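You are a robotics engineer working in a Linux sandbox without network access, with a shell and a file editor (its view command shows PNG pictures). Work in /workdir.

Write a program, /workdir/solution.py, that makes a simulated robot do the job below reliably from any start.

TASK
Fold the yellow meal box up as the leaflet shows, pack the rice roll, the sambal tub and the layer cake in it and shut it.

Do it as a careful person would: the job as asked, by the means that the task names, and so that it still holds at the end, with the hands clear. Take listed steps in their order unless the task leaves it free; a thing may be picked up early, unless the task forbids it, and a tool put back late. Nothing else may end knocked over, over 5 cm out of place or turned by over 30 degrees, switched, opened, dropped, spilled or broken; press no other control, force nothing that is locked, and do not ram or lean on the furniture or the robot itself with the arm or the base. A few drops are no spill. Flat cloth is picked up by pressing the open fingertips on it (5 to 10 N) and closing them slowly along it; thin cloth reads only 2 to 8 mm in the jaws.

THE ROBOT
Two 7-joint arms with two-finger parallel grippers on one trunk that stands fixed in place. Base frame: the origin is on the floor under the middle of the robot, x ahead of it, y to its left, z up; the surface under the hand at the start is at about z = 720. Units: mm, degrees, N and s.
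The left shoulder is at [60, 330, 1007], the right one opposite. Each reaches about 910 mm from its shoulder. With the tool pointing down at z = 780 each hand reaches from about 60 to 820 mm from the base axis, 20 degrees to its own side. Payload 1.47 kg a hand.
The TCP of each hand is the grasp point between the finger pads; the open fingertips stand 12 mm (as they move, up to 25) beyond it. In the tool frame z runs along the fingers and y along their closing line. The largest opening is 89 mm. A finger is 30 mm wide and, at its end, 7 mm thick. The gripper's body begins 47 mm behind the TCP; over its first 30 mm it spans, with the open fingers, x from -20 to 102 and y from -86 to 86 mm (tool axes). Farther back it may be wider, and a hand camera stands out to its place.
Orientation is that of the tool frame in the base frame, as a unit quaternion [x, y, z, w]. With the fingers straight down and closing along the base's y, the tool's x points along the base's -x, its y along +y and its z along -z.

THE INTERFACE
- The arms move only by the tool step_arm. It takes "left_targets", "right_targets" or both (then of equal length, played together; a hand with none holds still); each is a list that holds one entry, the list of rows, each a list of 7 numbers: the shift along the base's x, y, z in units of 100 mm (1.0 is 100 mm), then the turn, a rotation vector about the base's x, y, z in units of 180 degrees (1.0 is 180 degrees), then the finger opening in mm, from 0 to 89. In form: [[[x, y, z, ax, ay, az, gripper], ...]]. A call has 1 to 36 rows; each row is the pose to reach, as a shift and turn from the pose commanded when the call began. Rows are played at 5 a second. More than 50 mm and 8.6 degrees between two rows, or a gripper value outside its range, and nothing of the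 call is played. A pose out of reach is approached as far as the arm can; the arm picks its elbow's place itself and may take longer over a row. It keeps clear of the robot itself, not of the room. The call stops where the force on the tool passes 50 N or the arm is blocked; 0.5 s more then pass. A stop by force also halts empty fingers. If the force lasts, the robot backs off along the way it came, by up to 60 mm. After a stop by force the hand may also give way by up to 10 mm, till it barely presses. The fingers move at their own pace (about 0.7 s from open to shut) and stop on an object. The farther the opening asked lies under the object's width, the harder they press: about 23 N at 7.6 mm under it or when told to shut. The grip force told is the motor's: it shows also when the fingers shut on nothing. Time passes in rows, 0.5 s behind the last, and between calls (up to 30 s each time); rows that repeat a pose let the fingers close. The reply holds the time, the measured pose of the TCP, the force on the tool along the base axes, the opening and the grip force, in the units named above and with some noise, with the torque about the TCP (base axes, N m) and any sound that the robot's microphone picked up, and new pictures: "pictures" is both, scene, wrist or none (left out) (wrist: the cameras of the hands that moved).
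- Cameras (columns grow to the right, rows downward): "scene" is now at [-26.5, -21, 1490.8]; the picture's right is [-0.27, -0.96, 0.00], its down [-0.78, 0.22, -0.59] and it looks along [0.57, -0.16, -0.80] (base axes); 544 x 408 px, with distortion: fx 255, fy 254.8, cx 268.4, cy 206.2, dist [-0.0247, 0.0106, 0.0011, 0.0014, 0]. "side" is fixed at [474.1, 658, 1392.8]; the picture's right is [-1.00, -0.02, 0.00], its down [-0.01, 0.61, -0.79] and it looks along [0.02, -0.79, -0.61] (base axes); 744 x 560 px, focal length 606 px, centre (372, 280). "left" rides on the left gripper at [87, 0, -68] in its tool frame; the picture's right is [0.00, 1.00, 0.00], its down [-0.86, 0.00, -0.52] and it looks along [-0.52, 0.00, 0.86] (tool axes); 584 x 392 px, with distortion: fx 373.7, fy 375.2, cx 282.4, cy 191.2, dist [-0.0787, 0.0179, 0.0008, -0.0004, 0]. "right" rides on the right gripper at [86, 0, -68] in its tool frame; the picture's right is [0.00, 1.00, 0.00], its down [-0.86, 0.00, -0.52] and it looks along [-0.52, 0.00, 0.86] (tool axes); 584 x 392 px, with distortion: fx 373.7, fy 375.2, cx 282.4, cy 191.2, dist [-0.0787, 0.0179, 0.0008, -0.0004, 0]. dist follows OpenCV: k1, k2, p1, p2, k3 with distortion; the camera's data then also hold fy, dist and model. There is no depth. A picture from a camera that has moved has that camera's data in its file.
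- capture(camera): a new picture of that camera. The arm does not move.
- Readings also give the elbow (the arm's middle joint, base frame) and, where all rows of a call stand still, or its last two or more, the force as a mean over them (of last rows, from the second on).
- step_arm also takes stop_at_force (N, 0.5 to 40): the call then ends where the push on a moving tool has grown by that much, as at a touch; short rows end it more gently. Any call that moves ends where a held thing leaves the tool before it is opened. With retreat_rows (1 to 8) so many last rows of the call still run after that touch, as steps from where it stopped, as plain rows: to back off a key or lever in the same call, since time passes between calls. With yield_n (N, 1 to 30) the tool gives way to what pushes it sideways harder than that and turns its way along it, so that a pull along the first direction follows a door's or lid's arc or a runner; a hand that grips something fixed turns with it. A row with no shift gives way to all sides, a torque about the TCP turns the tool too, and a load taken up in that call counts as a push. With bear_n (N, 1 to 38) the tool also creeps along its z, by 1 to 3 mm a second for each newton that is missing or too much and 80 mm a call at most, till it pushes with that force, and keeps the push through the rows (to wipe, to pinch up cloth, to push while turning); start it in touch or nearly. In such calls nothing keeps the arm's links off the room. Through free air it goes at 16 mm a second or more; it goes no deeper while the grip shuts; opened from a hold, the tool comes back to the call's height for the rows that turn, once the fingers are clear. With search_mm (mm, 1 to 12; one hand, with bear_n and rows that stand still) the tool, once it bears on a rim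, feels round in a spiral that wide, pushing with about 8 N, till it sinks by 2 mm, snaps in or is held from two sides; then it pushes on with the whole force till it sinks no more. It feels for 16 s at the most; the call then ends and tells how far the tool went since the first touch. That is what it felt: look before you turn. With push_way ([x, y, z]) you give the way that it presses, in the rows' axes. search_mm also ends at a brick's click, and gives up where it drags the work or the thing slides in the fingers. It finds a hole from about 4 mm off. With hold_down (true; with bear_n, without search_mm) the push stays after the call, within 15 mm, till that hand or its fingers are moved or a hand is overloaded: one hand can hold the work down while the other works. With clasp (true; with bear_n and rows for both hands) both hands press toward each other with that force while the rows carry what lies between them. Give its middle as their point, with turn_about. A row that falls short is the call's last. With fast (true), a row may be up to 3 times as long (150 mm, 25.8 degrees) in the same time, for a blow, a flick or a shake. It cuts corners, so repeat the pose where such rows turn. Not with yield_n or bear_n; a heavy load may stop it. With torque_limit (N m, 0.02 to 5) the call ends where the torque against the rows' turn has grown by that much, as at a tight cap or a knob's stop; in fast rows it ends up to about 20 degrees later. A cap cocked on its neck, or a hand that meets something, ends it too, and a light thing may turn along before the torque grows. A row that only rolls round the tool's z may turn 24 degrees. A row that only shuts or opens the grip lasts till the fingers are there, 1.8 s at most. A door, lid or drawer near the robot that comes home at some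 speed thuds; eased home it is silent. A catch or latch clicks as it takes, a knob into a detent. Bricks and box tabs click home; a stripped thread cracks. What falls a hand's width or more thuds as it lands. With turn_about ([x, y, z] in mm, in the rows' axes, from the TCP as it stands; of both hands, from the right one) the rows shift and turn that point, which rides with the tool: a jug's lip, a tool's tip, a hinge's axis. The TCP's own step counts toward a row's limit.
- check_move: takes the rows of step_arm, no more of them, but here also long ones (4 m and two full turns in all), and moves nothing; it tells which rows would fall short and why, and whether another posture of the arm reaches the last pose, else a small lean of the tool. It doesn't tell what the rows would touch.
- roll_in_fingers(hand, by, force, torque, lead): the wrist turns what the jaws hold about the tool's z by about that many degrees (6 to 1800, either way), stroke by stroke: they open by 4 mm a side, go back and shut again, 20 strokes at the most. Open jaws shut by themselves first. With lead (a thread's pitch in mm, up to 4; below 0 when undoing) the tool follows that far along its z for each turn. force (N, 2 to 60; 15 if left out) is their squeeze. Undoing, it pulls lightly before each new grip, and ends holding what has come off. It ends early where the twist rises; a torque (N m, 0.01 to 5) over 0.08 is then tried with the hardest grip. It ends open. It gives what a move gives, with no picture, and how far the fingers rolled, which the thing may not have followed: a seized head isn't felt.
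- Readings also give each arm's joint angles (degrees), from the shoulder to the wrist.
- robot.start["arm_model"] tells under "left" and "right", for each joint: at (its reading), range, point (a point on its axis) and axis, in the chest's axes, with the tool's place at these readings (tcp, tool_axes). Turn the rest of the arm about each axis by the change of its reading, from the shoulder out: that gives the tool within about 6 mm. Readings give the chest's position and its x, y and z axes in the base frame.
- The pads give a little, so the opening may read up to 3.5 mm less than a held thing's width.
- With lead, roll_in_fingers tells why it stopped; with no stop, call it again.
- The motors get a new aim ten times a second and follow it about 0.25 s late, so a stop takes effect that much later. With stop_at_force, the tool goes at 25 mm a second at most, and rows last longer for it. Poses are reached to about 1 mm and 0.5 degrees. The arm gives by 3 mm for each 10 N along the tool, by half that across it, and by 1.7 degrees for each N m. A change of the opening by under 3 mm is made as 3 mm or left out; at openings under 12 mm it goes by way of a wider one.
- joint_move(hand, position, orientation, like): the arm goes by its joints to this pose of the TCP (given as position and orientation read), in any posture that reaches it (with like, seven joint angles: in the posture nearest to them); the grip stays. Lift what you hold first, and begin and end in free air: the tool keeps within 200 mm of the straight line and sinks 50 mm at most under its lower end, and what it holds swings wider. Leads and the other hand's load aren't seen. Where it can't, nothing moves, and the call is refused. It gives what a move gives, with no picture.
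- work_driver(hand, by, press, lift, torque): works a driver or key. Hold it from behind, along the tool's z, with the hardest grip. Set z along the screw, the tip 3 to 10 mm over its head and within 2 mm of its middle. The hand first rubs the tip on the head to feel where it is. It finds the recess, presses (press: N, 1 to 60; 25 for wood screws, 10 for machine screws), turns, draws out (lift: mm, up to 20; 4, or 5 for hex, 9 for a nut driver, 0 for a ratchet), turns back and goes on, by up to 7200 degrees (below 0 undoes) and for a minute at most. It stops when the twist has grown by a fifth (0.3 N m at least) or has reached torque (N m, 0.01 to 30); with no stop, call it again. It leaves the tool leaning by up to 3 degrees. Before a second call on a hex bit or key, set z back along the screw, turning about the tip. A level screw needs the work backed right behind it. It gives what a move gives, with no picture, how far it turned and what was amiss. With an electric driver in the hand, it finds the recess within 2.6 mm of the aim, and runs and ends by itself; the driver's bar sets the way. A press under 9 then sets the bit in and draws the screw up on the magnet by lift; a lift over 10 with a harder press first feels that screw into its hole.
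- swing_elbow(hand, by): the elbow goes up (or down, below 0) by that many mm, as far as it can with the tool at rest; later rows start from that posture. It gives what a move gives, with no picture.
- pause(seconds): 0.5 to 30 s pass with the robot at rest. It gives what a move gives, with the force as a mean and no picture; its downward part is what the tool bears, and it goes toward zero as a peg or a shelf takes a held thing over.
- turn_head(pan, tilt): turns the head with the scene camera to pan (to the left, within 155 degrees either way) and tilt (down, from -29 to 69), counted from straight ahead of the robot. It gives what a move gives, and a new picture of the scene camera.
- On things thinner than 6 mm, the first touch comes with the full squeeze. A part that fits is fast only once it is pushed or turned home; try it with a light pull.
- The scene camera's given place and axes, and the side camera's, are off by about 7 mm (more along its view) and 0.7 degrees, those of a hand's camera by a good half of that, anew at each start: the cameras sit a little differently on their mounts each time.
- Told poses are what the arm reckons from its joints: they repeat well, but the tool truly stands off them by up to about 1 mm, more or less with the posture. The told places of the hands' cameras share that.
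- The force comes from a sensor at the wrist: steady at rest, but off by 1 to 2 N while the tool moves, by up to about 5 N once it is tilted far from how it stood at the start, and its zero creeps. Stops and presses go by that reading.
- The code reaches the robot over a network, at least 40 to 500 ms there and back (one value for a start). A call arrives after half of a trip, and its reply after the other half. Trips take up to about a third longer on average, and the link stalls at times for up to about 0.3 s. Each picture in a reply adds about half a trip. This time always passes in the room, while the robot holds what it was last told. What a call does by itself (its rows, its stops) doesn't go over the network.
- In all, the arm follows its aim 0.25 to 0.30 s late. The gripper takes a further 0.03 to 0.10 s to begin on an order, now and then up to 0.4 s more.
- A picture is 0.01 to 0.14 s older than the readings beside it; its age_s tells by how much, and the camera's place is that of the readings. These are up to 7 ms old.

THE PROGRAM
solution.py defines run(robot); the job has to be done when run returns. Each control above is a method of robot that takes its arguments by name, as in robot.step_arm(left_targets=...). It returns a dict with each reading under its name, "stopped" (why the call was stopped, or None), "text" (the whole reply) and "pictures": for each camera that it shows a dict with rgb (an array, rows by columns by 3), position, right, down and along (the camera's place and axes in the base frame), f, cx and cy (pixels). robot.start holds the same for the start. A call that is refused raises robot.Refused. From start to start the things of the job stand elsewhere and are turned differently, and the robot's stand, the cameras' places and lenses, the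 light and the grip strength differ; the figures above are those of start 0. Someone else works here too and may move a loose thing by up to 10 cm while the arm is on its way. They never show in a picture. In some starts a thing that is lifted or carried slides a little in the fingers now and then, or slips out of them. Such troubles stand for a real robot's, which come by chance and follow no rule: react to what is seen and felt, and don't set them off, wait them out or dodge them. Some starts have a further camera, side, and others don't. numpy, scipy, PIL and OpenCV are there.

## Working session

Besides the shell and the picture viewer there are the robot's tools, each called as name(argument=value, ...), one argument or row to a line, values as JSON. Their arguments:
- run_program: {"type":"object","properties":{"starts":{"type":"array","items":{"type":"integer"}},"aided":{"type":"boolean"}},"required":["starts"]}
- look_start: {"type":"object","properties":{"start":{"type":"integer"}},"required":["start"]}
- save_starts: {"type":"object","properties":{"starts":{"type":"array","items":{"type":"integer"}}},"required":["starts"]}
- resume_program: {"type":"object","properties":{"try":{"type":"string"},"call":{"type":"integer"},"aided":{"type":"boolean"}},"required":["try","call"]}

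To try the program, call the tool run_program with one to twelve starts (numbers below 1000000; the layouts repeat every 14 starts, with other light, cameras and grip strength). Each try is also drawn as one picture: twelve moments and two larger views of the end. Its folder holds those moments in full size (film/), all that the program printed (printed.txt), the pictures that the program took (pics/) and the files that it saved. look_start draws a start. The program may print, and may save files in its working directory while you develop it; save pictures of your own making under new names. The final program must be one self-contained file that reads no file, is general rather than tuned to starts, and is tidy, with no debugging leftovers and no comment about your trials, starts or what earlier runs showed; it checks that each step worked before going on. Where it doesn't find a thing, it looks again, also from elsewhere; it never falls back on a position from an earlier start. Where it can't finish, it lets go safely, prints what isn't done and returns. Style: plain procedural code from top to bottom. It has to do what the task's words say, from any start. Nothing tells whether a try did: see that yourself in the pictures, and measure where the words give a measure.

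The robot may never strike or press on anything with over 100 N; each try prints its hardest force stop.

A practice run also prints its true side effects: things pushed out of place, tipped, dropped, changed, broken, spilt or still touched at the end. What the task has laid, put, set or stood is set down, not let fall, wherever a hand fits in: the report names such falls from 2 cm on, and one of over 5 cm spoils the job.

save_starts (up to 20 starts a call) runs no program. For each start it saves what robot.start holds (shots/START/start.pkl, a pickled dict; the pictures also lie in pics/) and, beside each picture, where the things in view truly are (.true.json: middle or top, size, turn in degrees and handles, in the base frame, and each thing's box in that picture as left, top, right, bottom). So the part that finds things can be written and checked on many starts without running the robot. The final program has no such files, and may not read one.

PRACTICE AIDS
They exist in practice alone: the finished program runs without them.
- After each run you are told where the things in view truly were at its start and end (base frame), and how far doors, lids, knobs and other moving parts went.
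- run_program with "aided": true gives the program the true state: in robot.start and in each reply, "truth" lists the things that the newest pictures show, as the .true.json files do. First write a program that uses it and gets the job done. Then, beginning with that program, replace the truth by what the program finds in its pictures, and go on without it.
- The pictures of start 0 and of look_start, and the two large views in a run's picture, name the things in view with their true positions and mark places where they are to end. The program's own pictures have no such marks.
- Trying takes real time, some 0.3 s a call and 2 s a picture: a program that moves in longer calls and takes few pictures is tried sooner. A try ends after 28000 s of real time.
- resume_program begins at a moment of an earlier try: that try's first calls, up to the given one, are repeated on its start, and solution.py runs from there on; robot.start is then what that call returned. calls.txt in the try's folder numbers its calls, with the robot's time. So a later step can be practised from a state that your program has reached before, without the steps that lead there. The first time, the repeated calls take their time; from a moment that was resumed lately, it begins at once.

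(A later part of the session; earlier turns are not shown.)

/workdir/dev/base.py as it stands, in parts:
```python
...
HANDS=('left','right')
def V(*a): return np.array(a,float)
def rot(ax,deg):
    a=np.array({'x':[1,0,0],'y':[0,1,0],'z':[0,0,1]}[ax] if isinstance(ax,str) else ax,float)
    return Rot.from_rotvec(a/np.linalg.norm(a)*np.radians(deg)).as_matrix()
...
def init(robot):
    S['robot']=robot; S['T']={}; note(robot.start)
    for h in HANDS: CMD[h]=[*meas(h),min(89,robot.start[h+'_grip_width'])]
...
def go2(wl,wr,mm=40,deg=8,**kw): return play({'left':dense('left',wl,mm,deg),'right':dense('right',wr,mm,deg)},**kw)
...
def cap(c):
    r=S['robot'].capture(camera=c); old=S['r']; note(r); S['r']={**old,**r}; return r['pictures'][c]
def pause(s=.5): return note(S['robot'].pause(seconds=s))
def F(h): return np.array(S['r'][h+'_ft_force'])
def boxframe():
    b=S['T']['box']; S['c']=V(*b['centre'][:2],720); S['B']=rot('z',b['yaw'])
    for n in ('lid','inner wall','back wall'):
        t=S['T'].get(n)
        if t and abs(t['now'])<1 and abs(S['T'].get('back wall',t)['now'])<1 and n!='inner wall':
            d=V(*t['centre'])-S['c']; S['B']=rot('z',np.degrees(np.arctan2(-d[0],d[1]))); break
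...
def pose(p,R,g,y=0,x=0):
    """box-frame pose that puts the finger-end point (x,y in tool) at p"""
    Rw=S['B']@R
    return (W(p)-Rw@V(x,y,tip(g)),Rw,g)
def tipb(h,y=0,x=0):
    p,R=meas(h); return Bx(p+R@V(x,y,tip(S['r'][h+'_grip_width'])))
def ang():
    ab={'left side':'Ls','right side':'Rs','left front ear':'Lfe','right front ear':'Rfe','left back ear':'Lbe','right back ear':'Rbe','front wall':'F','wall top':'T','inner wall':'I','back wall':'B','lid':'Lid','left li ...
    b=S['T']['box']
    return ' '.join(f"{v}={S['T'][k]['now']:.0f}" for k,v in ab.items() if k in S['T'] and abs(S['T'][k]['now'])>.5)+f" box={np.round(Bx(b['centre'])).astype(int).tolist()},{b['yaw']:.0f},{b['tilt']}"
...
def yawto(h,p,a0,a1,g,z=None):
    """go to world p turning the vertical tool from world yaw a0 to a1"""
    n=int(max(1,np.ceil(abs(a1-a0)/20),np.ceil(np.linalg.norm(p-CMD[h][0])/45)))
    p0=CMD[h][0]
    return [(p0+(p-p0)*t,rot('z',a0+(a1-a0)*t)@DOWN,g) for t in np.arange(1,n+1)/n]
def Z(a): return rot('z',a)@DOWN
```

```bash
cd /workdir && ls -la . dev runs && cat dev/base.py
```

```text
.:
total 40
drwxr-xr-x  7 agent agent 4096 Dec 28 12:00 .
drwxr-xr-x 22 root  root  4096 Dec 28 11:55 ..
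drwxr-xr-x  2 agent agent 4096 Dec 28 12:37 dev
drwxr-xr-x  2 agent agent 4096 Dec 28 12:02 pics
drwxr-xr-x 20 agent agent 4096 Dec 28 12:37 runs
drwxr-xr-x 16 agent agent 4096 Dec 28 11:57 shots
-rw-r--r--  1 agent agent 5417 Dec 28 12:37 solution.py
drwxr-xr-x  3 agent agent 4096 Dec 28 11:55 start0

dev:
total 52
drwxr-xr-x 2 agent agent 4096 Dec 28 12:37 .
drwxr-xr-x 7 agent agent 4096 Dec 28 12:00 ..
-rw-r--r-- 1 agent agent 4541 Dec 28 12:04 base.py
-rw-r--r-- 1 agent agent 1203 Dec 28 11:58 base0.py
-rw-r--r-- 1 agent agent 1239 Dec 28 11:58 cam.py
-rw-r--r-- 1 agent agent  935 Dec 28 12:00 e1.py
-rw-r--r-- 1 agent agent 1424 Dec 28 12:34 e2.py
-rw-r--r-- 1 agent agent 1204 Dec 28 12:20 e3.py
-rw-r--r-- 1 agent agent 1492 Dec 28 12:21 e4.py
-rw-r--r-- 1 agent agent  876 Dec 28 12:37 e5.py
-rw-r--r-- 1 agent agent  565 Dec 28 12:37 kin.py
-rw-r--r-- 1 agent agent 1389 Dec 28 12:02 m.py

runs:
total 80
drwxr-xr-x 20 agent agent 4096 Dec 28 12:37 .
drwxr-xr-x  7 agent agent 4096 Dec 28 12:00 ..
drwxr-xr-x  4 agent agent 4096 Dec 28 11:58 002_start0
drwxr-xr-x  4 agent agent 4096 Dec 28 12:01 003_start3
drwxr-xr-x  4 agent agent 4096 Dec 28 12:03 004_start3
drwxr-xr-x  4 agent agent 4096 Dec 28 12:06 005_start3
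drwxr-xr-x  4 agent agent 4096 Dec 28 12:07 006_start3
drwxr-xr-x  4 agent agent 4096 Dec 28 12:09 007_start3
drwxr-xr-x  4 agent agent 4096 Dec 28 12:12 008_start3
drwxr-xr-x  4 agent agent 4096 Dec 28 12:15 009_start3
drwxr-xr-x  4 agent agent 4096 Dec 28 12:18 010_start3
drwxr-xr-x  4 agent agent 4096 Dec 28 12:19 011_start3
drwxr-xr-x  4 agent agent 4096 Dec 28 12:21 012_start0
drwxr-xr-x  4 agent agent 4096 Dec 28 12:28 013_start3
drwxr-xr-x  4 agent agent 4096 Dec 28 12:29 014_start3
drwxr-xr-x  4 agent agent 4096 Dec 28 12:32 015_start3
drwxr-xr-x  4 agent agent 4096 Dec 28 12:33 016_start3
drwxr-xr-x  4 agent agent 4096 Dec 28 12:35 017_start3
drwxr-xr-x  4 agent agent 4096 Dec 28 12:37 018_start3
drwxr-xr-x  4 agent agent 4096 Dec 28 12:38 019_start3
import numpy as np, cv2, json
from scipy.spatial.transform import Rotation as Rot
DOWN=np.array([[-1.,0,0],[0,1,0],[0,0,-1]])
CMD={}; S={}
HANDS=('left','right')
def V(*a): return np.array(a,float)
def rot(ax,deg):
    a=np.array({'x':[1,0,0],'y':[0,1,0],'z':[0,0,1]}[ax] if isinstance(ax,str) else ax,float)
    return Rot.from_rotvec(a/np.linalg.norm(a)*np.radians(deg)).as_matrix()
def tip(g): return 12+np.sqrt(55**2-(35.465-(88.9-g)/2)**2)-42.04
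def meas(h,r=None):
    r=r or S['r']
    return np.array(r[h+'_position'],float),Rot.from_quat(r[h+'_orientation']).as_matrix()
def note(r):
    S['r']=r
    for t in (r.get('truth') or []) if not isinstance(r.get('truth'),dict) else r['truth'].get('things',[]):
        S['T'][t['name'].replace('yellow meal box','').strip() or 'box']=t
    return r
def init(robot):
    S['robot']=robot; S['T']={}; note(robot.start)
    for h in HANDS: CMD[h]=[*meas(h),min(89,robot.start[h+'_grip_width'])]
def sync(h): CMD[h][:2]=meas(h)
def line(a,b,mm=40,deg=8,n=1):
    rv=Rot.from_matrix(b[1]@a[1].T).as_rotvec()
    n=int(max(n,np.ceil(np.linalg.norm(b[0]-a[0])/mm),np.ceil(np.degrees(np.linalg.norm(rv))/deg)))
    return [(a[0]+(b[0]-a[0])*t,Rot.from_rotvec(rv*t).as_matrix()@a[1],b[2]) for t in np.arange(1,n+1)/n]
def dense(h,way,mm=40,deg=8):
    out=[];a=CMD[h]
    for b in way: out+=line(a,b,mm,deg);a=b
    return out
def play(paths,**kw):
    n=max(len(p) for p in paths.values())
    paths={h:list(p)+[p[-1]]*(n-len(p)) for h,p in paths.items()}
    for i in range(0,n,36):
        a={}
        for h,P in paths.items():
            p0,R0,_=CMD[h]
            a[h+'_targets']=[[[float(x) for x in (*(p-p0)/100,*Rot.from_matrix(R@R0.T).as_rotvec()/np.pi,g)] for p,R,g in P[i:i+36]]]
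        r=note(S['robot'].step_arm(**a,**kw))
        for h,P in paths.items(): CMD[h]=list(P[i:i+36][-1])
        short='out of reach' in r['text']
        if r['stopped'] or short or 'bear_n' in kw:
            if short or (r['stopped'] and 'stop_at_force' not in kw): raise RuntimeError(('!!',r['stopped'],[l for l in r['text'].split('\n') if 'reach' in l]))
            for h in paths: sync(h)
            if r['stopped'] or short: break
    return r
def go(h,*way,mm=40,deg=8,**kw): return play({h:dense(h,way,mm,deg)},**kw)
def go2(wl,wr,mm=40,deg=8,**kw): return play({'left':dense('left',wl,mm,deg),'right':dense('right',wr,mm,deg)},**kw)
def rel(h,d,g=None,**kw): return go(h,(CMD[h][0]+V(*d),CMD[h][1],CMD[h][2] if g is None else g),**kw)
def grip(h,g,**kw): return play({h:[(CMD[h][0],CMD[h][1],g)]},**kw)
def cap(c):
    r=S['robot'].capture(camera=c); old=S['r']; note(r); S['r']={**old,**r}; return r['pictures'][c]
def pause(s=.5): return note(S['robot'].pause(seconds=s))
def F(h): return np.array(S['r'][h+'_ft_force'])
def boxframe():
    b=S['T']['box']; S['c']=V(*b['centre'][:2],720); S['B']=rot('z',b['yaw'])
    for n in ('lid','inner wall','back wall'):
        t=S['T'].get(n)
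        if t and abs(t['now'])<1 and abs(S['T'].get('back wall',t)['now'])<1 and n!='inner wall':
            d=V(*t['centre'])-S['c']; S['B']=rot('z',np.degrees(np.arctan2(-d[0],d[1]))); break
def W(p): return S['c']+S['B']@V(*p)
def Bx(p): return S['B'].T@(V(*p)-S['c'])
def pose(p,R,g,y=0,x=0):
    """box-frame pose that puts the finger-end point (x,y in tool) at p"""
    Rw=S['B']@R
    return (W(p)-Rw@V(x,y,tip(g)),Rw,g)
def tipb(h,y=0,x=0):
    p,R=meas(h); return Bx(p+R@V(x,y,tip(S['r'][h+'_grip_width'])))
def ang():
    ab={'left side':'Ls','right side':'Rs','left front ear':'Lfe','right front ear':'Rfe','left back ear':'Lbe','right back ear':'Rbe','front wall':'F','wall top':'T','inner wall':'I','back wall':'B','lid':'Lid','left lid wing':'Lw','right lid wing':'Rw','lid flap':'Fl'}
    b=S['T']['box']
    return ' '.join(f"{v}={S['T'][k]['now']:.0f}" for k,v in ab.items() if k in S['T'] and abs(S['T'][k]['now'])>.5)+f" box={np.round(Bx(b['centre'])).astype(int).tolist()},{b['yaw']:.0f},{b['tilt']}"
def log(tag,*hs):
    s=tag
    for h in hs: s+=f" {h[0]}:{np.round(tipb(h),1).tolist()} F{np.round(S['B'].T@F(h),1).tolist()} g{S['r'][h+'_grip_width']}"
    snd=[l for l in S['r']['text'].split('\n') if 'sound' in l or 'heard' in l]
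    print(s,ang(),*snd)
def yawto(h,p,a0,a1,g,z=None):
    """go to world p turning the vertical tool from world yaw a0 to a1"""
    n=int(max(1,np.ceil(abs(a1-a0)/20),np.ceil(np.linalg.norm(p-CMD[h][0])/45)))
    p0=CMD[h][0]
    return [(p0+(p-p0)*t,rot('z',a0+(a1-a0)*t)@DOWN,g) for t in np.arange(1,n+1)/n]
def Z(a): return rot('z',a)@DOWN
```

```bash
cd /workdir && cat dev/e2.py dev/e5.py dev/kin.py dev/m.py dev/cam.py
```

```text
def run(robot):
    init(robot); boxframe(); by=S['T']['box']['yaw']
    go2(yawto('left',V(350,250,900),0,by,0),yawto('right',V(560,-200,900),0,180+by,0))
    go('right',pose((70,-55,60),Z(180),0),pose((70,-55,4),Z(180),0))
    go('right',pose((62,-59,-17),Z(180),0),mm=3); log('hold','right')
    R=Z(0)
    def lg(t): print(t,tipb('left',0,-15).round(1).tolist(),(S['B'].T@F('left')).round(1),ang())
    def P(x,z): return pose((x,45,z),R,0,x=-15)
    go('left',P(-158,80),P(-158,5)); 
    go('left',P(-156,0),P(-156,0),P(-150,0),P(-147,0),P(-140,2),mm=3); lg('edge')
    hx=-91.5
    def arc(a,r,d=0): return P(hx-r*np.cos(np.radians(a))+d,r*np.sin(np.radians(a))+d*.15)
    for a,d in ((3,13),(8,14),(13,14),(18,13),(24,10),(30,7),(36,4)):
        go('left',arc(a,58.5,d)); lg(a)
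    assert S['T']['left side']['now']>10
    go('left',*[arc(a,58.5,1) for a in (43,50,60)]); lg(60)
    go('left',*[arc(a,r,0) for a,r in ((70,56),(80,50),(90,46))]); lg(90)
    def arc2(a,r=46): 
        a=np.radians(a); return P(hx-r*np.cos(a)-1.5*np.sin(a),1.5+r*np.sin(a)-1.5*np.cos(a))
    for A in (90,105,120,135,150,165):
        go('left',*[arc2(a) for a in np.linspace(90,A,6)]); pause(); lg(A)
        go('left',*[arc2(a) for a in np.linspace(A,90,6)],P(-130,30),P(-150,30)); pause(); lg('   free')
        go('left',P(-130,30),P(-110,35),arc2(90),mm=10)
    go('left',P(-150,46)); pause(20); lg('   free 20s')
    cap('side')
def run(robot):
    init(robot); S['c']=V(0,0,720); S['B']=np.eye(3); D=[]
    def rec(h):
        r=S['r']; p,R=meas(h)
        D.append(dict(h=h,q=r[h+'_joint angles'],cmd=CMD[h][0].tolist(),Rc=CMD[h][1].tolist(),p=p.tolist(),R=R.tolist(),f=r[h+'_ft_force'],t=r[h+'_torque']))
    def probe(h,x,y,R):
        go(h,pose((x,y,60),R,0)); go(h,pose((x,y,8),R,0)); pause(); rec(h)
        for d in ((0,0,-6),(-4,0,-12),(-9,0,-12),(-4,4,-12),(-4,-4,-12),(0,0,-12)):
            go(h,*[pose((x+d[0],y+d[1],d[2]),R,0)]*3,mm=5); rec(h)
        go(h,pose((x,y,60),R,0))
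    go2(yawto('left',V(450,250,900),0,90,0),yawto('right',V(400,-250,900),0,180,0))
    for x,y in ((370,280),(740,200),(365,-170)): probe('left',x,y,Z(90))
    go('left',pose((450,300,150),Z(90),0))
    for x,y in ((370,-220),(700,-220),(352,60)): probe('right',x,y,Z(180))
    json.dump(D,open('comp.json','w'))
import numpy as np, pickle
from scipy.spatial.transform import Rotation as Rot
def fk(M,q,chest=np.array([0,0,1007.])):
    R=np.eye(3);t=np.zeros(3);pts=[];ax=[]
    for a0,p,a,qi in zip(M['at'],M['point'],M['axis'],q):
        p=R@np.array(p)+t;a=R@np.array(a);a/=np.linalg.norm(a);pts.append(p);ax.append(a)
        Q=Rot.from_rotvec(a*np.radians(qi-a0)).as_matrix();R=Q@R;t=Q@(t-p)+p
    tcp=R@np.array(M['tcp'])+t;T=R@np.array(M['tool_axes']).T
    J=np.array([np.r_[np.cross(a,tcp-p),a] for p,a in zip(pts,ax)]).T
    return tcp+chest,T,J,np.array(pts)+chest
#!/usr/bin/env python3
"""m.py run [cols] [scale] [filter] : montage of a run's pictures -> pics/m.png"""
import sys,glob,cv2,numpy as np,os
run=sys.argv[1]
d=sorted(glob.glob('runs/*'))[-1] if run=='last' else glob.glob(f'runs/{int(run):03d}_*')[0]
cols=int(sys.argv[2]) if len(sys.argv)>2 else 3
sc=float(sys.argv[3]) if len(sys.argv)>3 else 1
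flt=sys.argv[4] if len(sys.argv)>4 else ''
fs=[f for f in sorted(glob.glob(d+'/pics/*.png')) if not os.path.basename(f).startswith('000')]
if ':' in flt: a,b=flt.split(':'); fs=fs[int(a) if a else None:int(b) if b else None]
elif ',' in flt: fs=[fs[int(i)] for i in flt.split(',') if i]
else: fs=[f for f in fs if flt in os.path.basename(f)]
ims=[]
for f in fs:
    im=cv2.imread(f)
    if 'side' in f:
        sys.path.insert(0,'dev'); from cam import load,proj
        p=load(f); c=[float(x) for x in os.environ.get('C','520,0,760').split(',')]
        u,v=proj(p,c)[0]; w=int(os.environ.get('W',360)); h=int(w*392/584)
        im=cv2.getRectSubPix(im,(w,h),(float(u),float(v)))
    im=cv2.resize(im,(int(584*sc),int(392*sc)),interpolation=cv2.INTER_CUBIC if sc>=1 or 'side' in f else cv2.INTER_AREA)
    cv2.putText(im,os.path.basename(f)[:-4],(3,14),0,.5,(0,0,255),1); ims.append(im)
while len(ims)%cols: ims.append(ims[0]*0)
cv2.imwrite('pics/m.png',np.vstack([np.hstack(ims[i:i+cols]) for i in range(0,len(ims),cols)]))
print(d,len(fs))
import numpy as np, cv2, json, pickle, glob
def load(path):
    p=json.load(open(path.replace('.png','.json')))
    p={k:(np.array(v,float) if isinstance(v,list) else v) for k,v in p.items()}
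    p['rgb']=cv2.imread(path)[...,::-1].copy()
    return p
def KD(p):
    K=np.array([[p['f'],0,p['cx']],[0,p.get('fy',p['f']),p['cy']],[0,0,1.]])
    return K,np.array(p.get('dist',np.zeros(5)),float)
def RC(p): return np.array([p['right'],p['down'],p['along']],float)
def ray(p,uv):
    K,D=KD(p)
    n=cv2.undistortPoints(np.array(uv,float).reshape(-1,1,2),K,D).reshape(-1,2)
    d=np.c_[n,np.ones(len(n))]@RC(p)
    return d/np.linalg.norm(d,axis=1,keepdims=True)
def onz(p,uv,z):
    d=ray(p,uv); o=np.array(p['position'],float)
    return o+d*((z-o[2])/d[:,2])[:,None]
def proj(p,P):
    K,D=KD(p)
    c=(np.array(P,float).reshape(-1,3)-p['position'])@RC(p).T
    x,y=c[:,0]/c[:,2],c[:,1]/c[:,2]; r=x*x+y*y
    k=1+D[0]*r+D[1]*r*r+D[4]*r**3
    xd=x*k+2*D[2]*x*y+D[3]*(r+2*x*x); yd=y*k+D[2]*(r+2*y*y)+2*D[3]*x*y
    return np.c_[K[0,0]*xd+K[0,2],K[1,1]*yd+K[1,2]]
def tri(obs):
    A=np.zeros((3,3));b=np.zeros(3)
    for p,uv in obs:
        d=ray(p,uv)[0];M=np.eye(3)-np.outer(d,d);A+=M;b+=M@p['position']
    return np.linalg.solve(A,b)
```

View /workdir/start0/pics/000_scene.png

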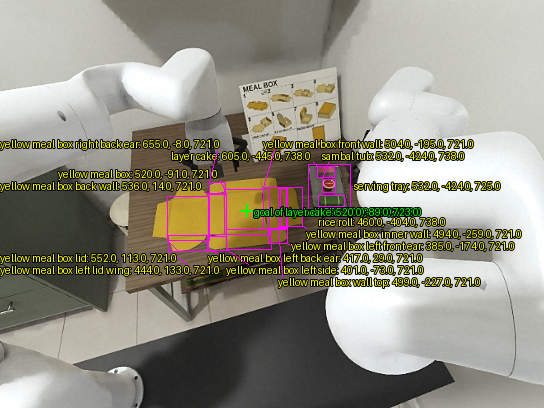

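View /workdir/start0/pics/000_side.png

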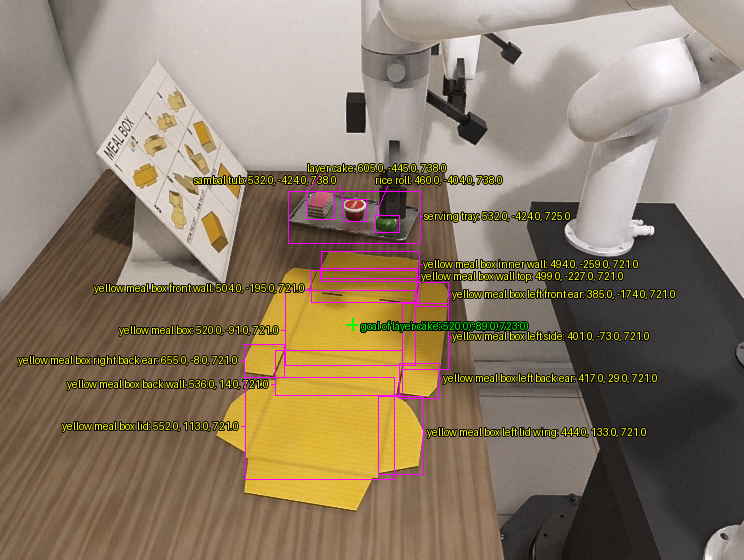

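```bash
cd /workdir && ls pics shots/3 shots/3/pics && cat shots/3/pics/*scene*.true.json | head -c 6000; cat runs/019_start3/printed.txt | tail -20
```

```text
pics:
all_scene.png
blank.png
leaf.png
leaf2.png
m.png
rect015.png
rect018.png
rect024.png

shots/3:
pics
start.pkl

shots/3/pics:
000_left.json
000_left.png
000_left.true.json
000_right.json
000_right.png
000_right.true.json
000_scene.json
000_scene.png
000_scene.true.json
000_side.json
000_side.png
000_side.true.json
{"time_s": 0.0, "things": [{"name": "yellow meal box", "centre": [544.0, -16.0, 721.0], "size": [183.0, 153.0, 3.0], "yaw": 5.0, "tilt": 0, "foot_top_z": [720.0, 723.0], "box": [226, 190, 268, 230]}, {"name": "rice roll", "centre": [539.0, -304.0, 738.0], "size": [90.0, 39.0, 29.0], "yaw": 25.0, "tilt": 0, "foot_top_z": [724.0, 753.0], "box": [301, 189, 320, 206]}, {"name": "yellow meal box inside", "top": [544.0, -14.0, 723.0], "size": [156.0, 116.0], "yaw": 5.0}, {"name": "sambal tub", "centre": [571.0, -372.0, 738.0], "size": [47.0, 47.0, 28.0], "yaw": 25.0, "tilt": 0, "foot_top_z": [724.0, 752.0], "box": [318, 185, 328, 196]}, {"name": "layer cake", "centre": [603.0, -440.0, 738.0], "size": [60.0, 36.0, 28.0], "yaw": 25.0, "tilt": 0, "foot_top_z": [724.0, 752.0], "box": [326, 177, 342, 191]}, {"name": "yellow meal box left side", "centre": [424.0, -26.0, 721.0], "moves": "turns", "axis": [-0.09, 1.0, 0.0], "pivot": [453.0, -24.0, 721.0], "now": -0.0, "shut_open": [90.0, 0.0], "box": [233, 222, 272, 242]}, {"name": "yellow meal box back wall", "centre": [535.0, 89.0, 721.0], "moves": "turns", "axis": [1.0, 0.09, 0.0], "pivot": [538.0, 60.0, 721.0], "now": -0.0, "shut_open": [90.0, 0.0], "box": [213, 196, 232, 233]}, {"name": "yellow meal box front wall", "centre": [553.0, -122.0, 721.0], "moves":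 "turns", "axis": [-1.0, -0.09, 0.0], "pivot": [551.0, -92.0, 721.0], "now": -0.0, "shut_open": [90.0, 0.0], "box": [258, 187, 282, 222]}, {"name": "yellow meal box left back ear", "centre": [416.0, 76.0, 721.0], "handles": [[425.0, 99.0, 721.0]], "moves": "turns", "axis": [1.0, 0.09, 0.0], "pivot": [417.0, 46.0, 721.0], "now": 0.0, "shut_open": [90.0, 0.0], "box": [219, 230, 235, 244]}, {"name": "yellow meal box left front ear", "centre": [433.0, -129.0, 721.0], "handles": [[446.0, -150.0, 721.0]], "moves": "turns", "axis": [-1.0, -0.09, 0.0], "pivot": [430.0, -99.0, 721.0], "now": -0.0, "shut_open": [90.0, 0.0], "box": [268, 219, 284, 233]}, {"name": "yellow meal box wall top", "centre": [556.0, -154.0, 721.0], "moves": "turns", "axis": [-1.0, -0.09, 0.0], "pivot": [556.0, -150.0, 721.0], "now": -0.0, "shut_open": [90.0, 0.0], "box": [270, 187, 282, 218]}, {"name": "yellow meal box right side", "centre": [665.0, -6.0, 721.0], "moves": "turns", "axis": [0.09, -1.0, 0.0], "pivot": [636.0, -8.0, 721.0], "now": -0.0, "shut_open": [90.0, 0.0], "box": [225, 181, 258, 196]}, {"name": "yellow meal box inner wall", "centre": [559.0, -186.0, 721.0], "handles": [[561.0, -206.0, 721.0]], "moves": "turns", "axis": [-1.0, -0.09, 0.0], "pivot": [556.0, -157.0, 721.0], "now": -0.0, "shut_open": [90.0, 0.0], "box": [272, 186, 295, 218]}, {"name": "yellow meal box right back ear", "centre": [656.0, 96.0, 721.0], "handles": [[650.0, 118.0, 721.0]], "moves": "turns", "axis": [1.0, 0.09, 0.0], "pivot": [659.0, 67.0, 721.0], "now": 0.0, "shut_open": [90.0, 0.0], "box": [212, 187, 226, 198]}, {"name": "yellow meal box right front ear", "centre": [673.0, -108.0, 721.0], "handles": [[671.0, -131.0, 721.0]], "moves": "turns", "axis": [-1.0, -0.09, 0.0], "pivot": [671.0, -79.0, 721.0], "now": -0.0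, "shut_open": [90.0, 0.0], "box": [255, 180, 270, 189]}, {"name": "yellow meal box lid", "centre": [527.0, 189.0, 721.0], "moves": "turns", "axis": [1.0, 0.09, 0.0], "pivot": [533.0, 118.0, 721.0], "now": 0.0, "shut_open": [90.0, 0.0], "box": [181, 200, 218, 241]}]}Traceback (most recent call last):
  File "<frozen runpy>", line 203, in _run_module_as_main
  File "<frozen runpy>", line 88, in _run_code
  File "solution.py", line 95, in run
    for x,y in ((370,280),(740,200),(365,-170)): probe('left',x,y,Z(90))
                                                 ~~~~~^^^^^^^^^^^^^^^^^^
  File "solution.py", line 90, in probe
    go(h,pose((x,y,60),R,0)); go(h,pose((x,y,8),R,0)); pause(); rec(h)
    ~~^^^^^^^^^^^^^^^^^^^^^^
  File "solution.py", line 47, in go
    def go(h,*way,mm=40,deg=8,**kw): return play({h:dense(h,way,mm,deg)},**kw)
                                            ~~~~^^^^^^^^^^^^^^^^^^^^^^^^^^^^^^
  File "solution.py", line 43, in play
    if short or (r['stopped'] and 'stop_at_force' not in kw): raise RuntimeError(('!!',r['stopped'],[l for l in r['text'].split('\n') if 'reach' in l]))
                                                              ^^^^^^^^^^^^^^^^^^^^^^^^^^^^^^^^^^^^^^^^^^^^^^^^^^^^^^^^^^^^^^^^^^^^^^^^^^^^^^^^^^^^^^^^^^
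RuntimeError: ('!!', None, ['left hand out of reach, approached as far as the arm can: row 14 (row 14: the arm would meet the other arm; short by 12.0 mm and 0.0 degrees)'])
```

View /workdir/pics/leaf2.png

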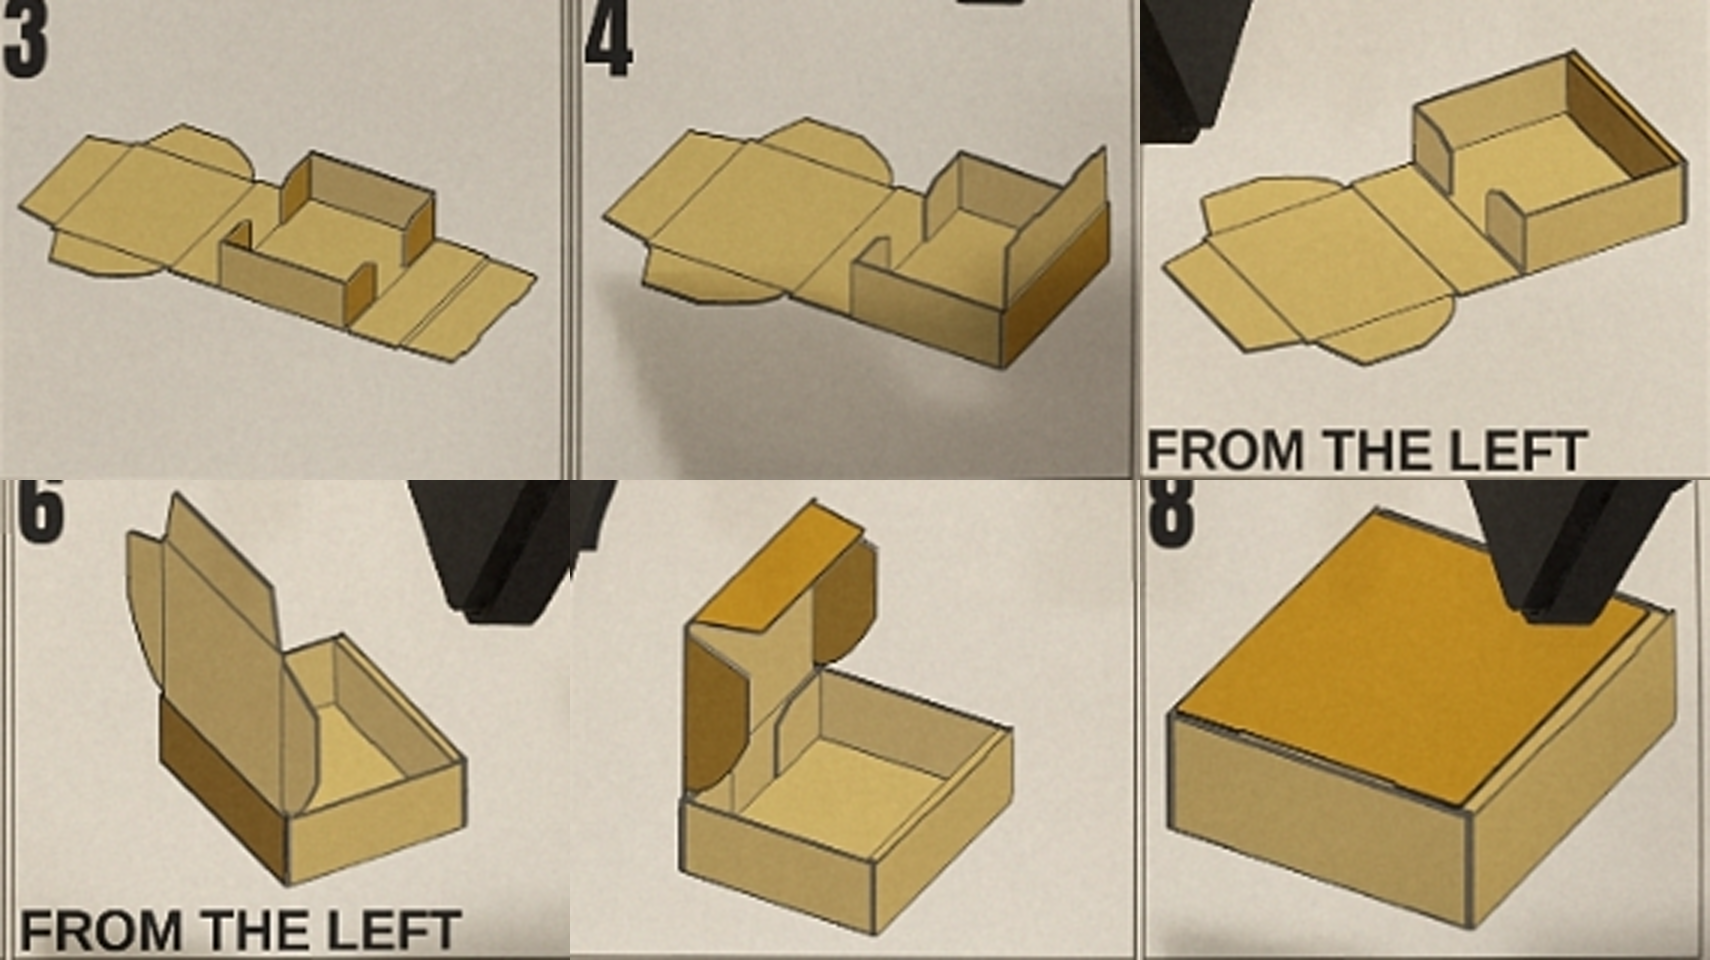

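View /workdir/pics/blank.png

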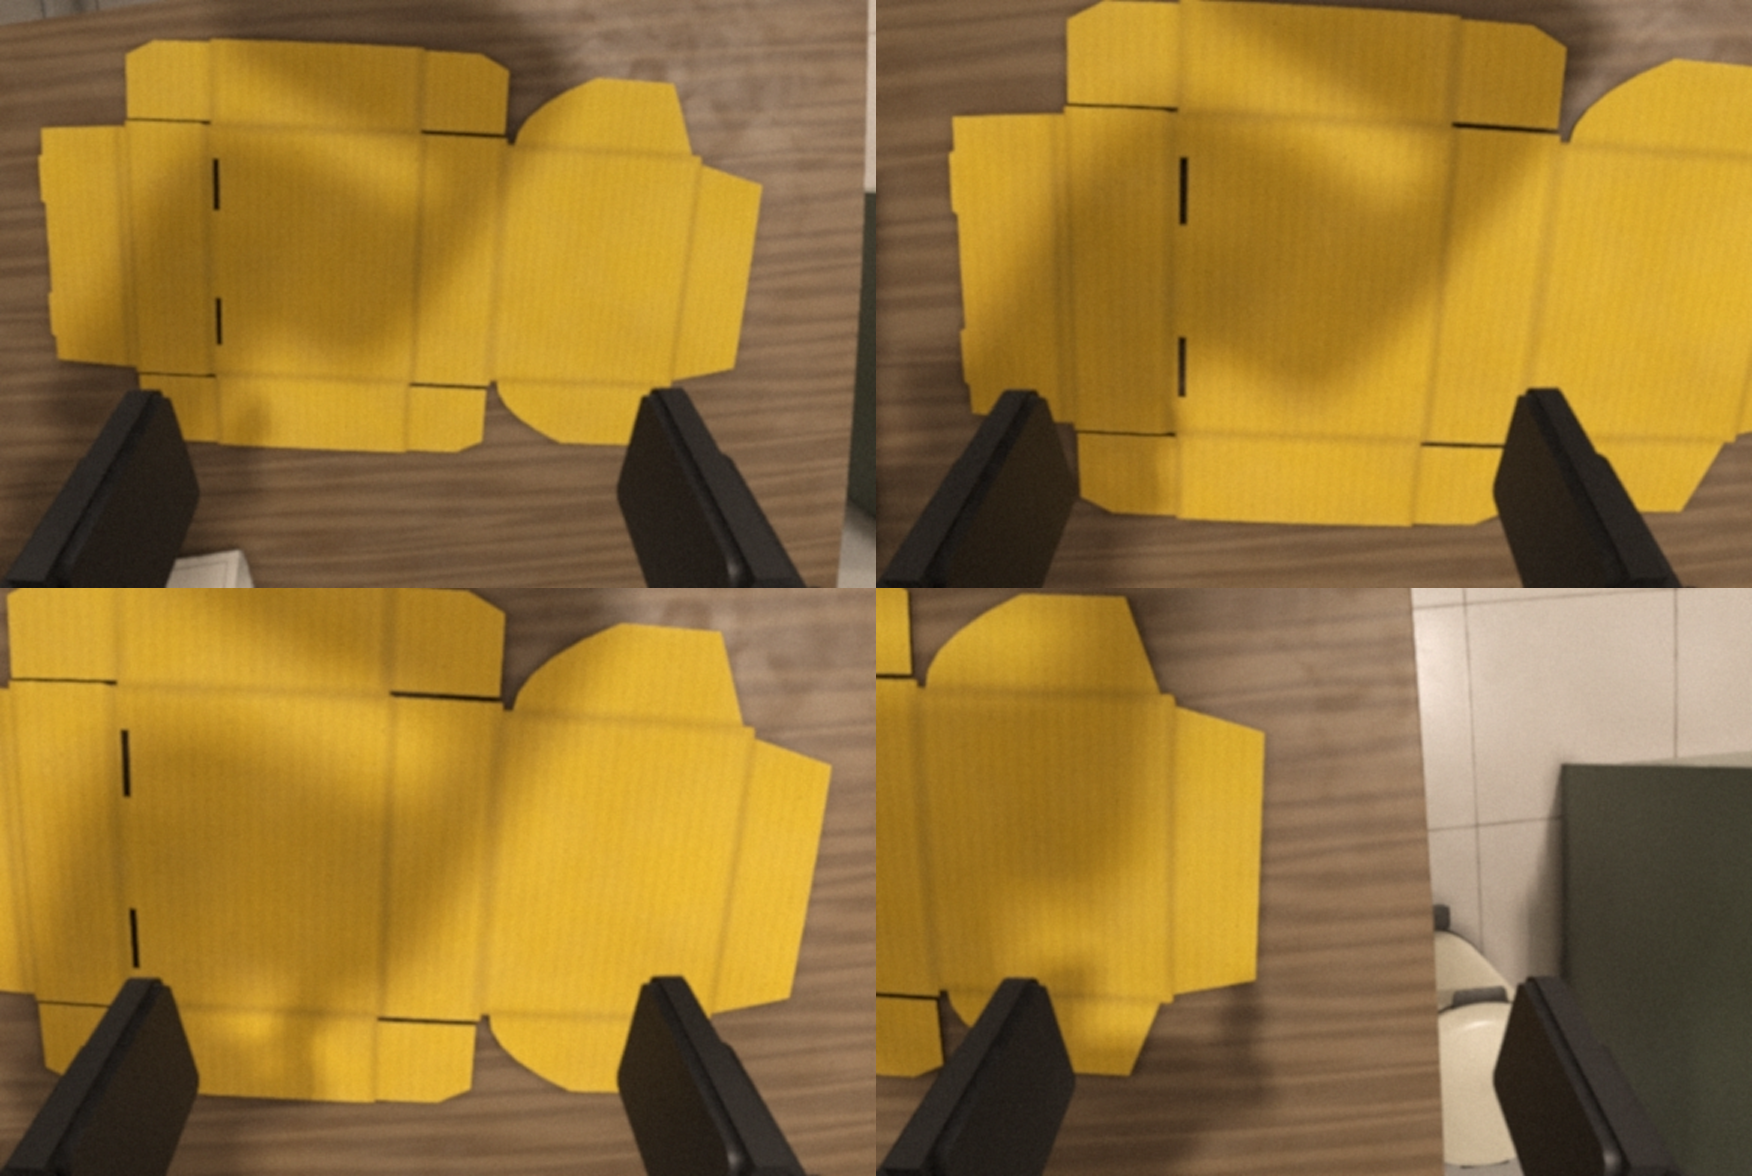

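```bash
cd /workdir && cat > dev/e6.py <<'E'
def run(robot):
    init(robot); boxframe(); by=S['T']['box']['yaw']
    G=50
    go2(yawto('left',V(380,150,900),0,by,G),yawto('right',V(600,-200,900),0,180+by,G))
    def P(s,x,z,t=0): return pose((s*x,0,z),rot('y',s*t)@Z(0 if s<0 else 180),G,x=-15)
    def both(pts,**kw): return go2([P(-1,*p) for p in pts],[P(1,*p) for p in pts],**kw)
    def lg(t): print(t,*[f"{tipb(h,0,-15).round(1).tolist()} F{(S['B'].T@F(h)).round(1).tolist()}" for h in HANDS],ang())
    both([(160,80),(160,6)]); lg('above')
    both([(158,-.5),(158,-.5),(150,-.5)],mm=3); lg('touch')
    both([(146,0)],mm=3); lg('squeeze')
    for x,z in ((145,5),(144,10),(140,15),(135,22),(130,28),(124,32),(115,33),(100,33),(92,33)):
        both([(x,z)],mm=3); lg((x,z))
    def arc(a,r=45):
        t=min(15,(a-90)*.4); a=np.radians(a); return (91.5+r*np.cos(a)+1.5*np.sin(a),1.5+r*np.sin(a)-1.5*np.cos(a),t)
    for A in (90,105,120,135,150,165):
        both([arc(a) for a in np.linspace(90,A,6)]); pause(); lg(A)
        both([arc(a) for a in np.linspace(A,90,6)]+[(140,35)]); pause(); lg('   free')
        both([(110,35),arc(90)],mm=10)
    both([(140,46)]); pause(20); lg('   free 20s')
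    cap('side')
E
cat dev/base.py dev/e6.py > solution.py
```

```text
(no output)
```

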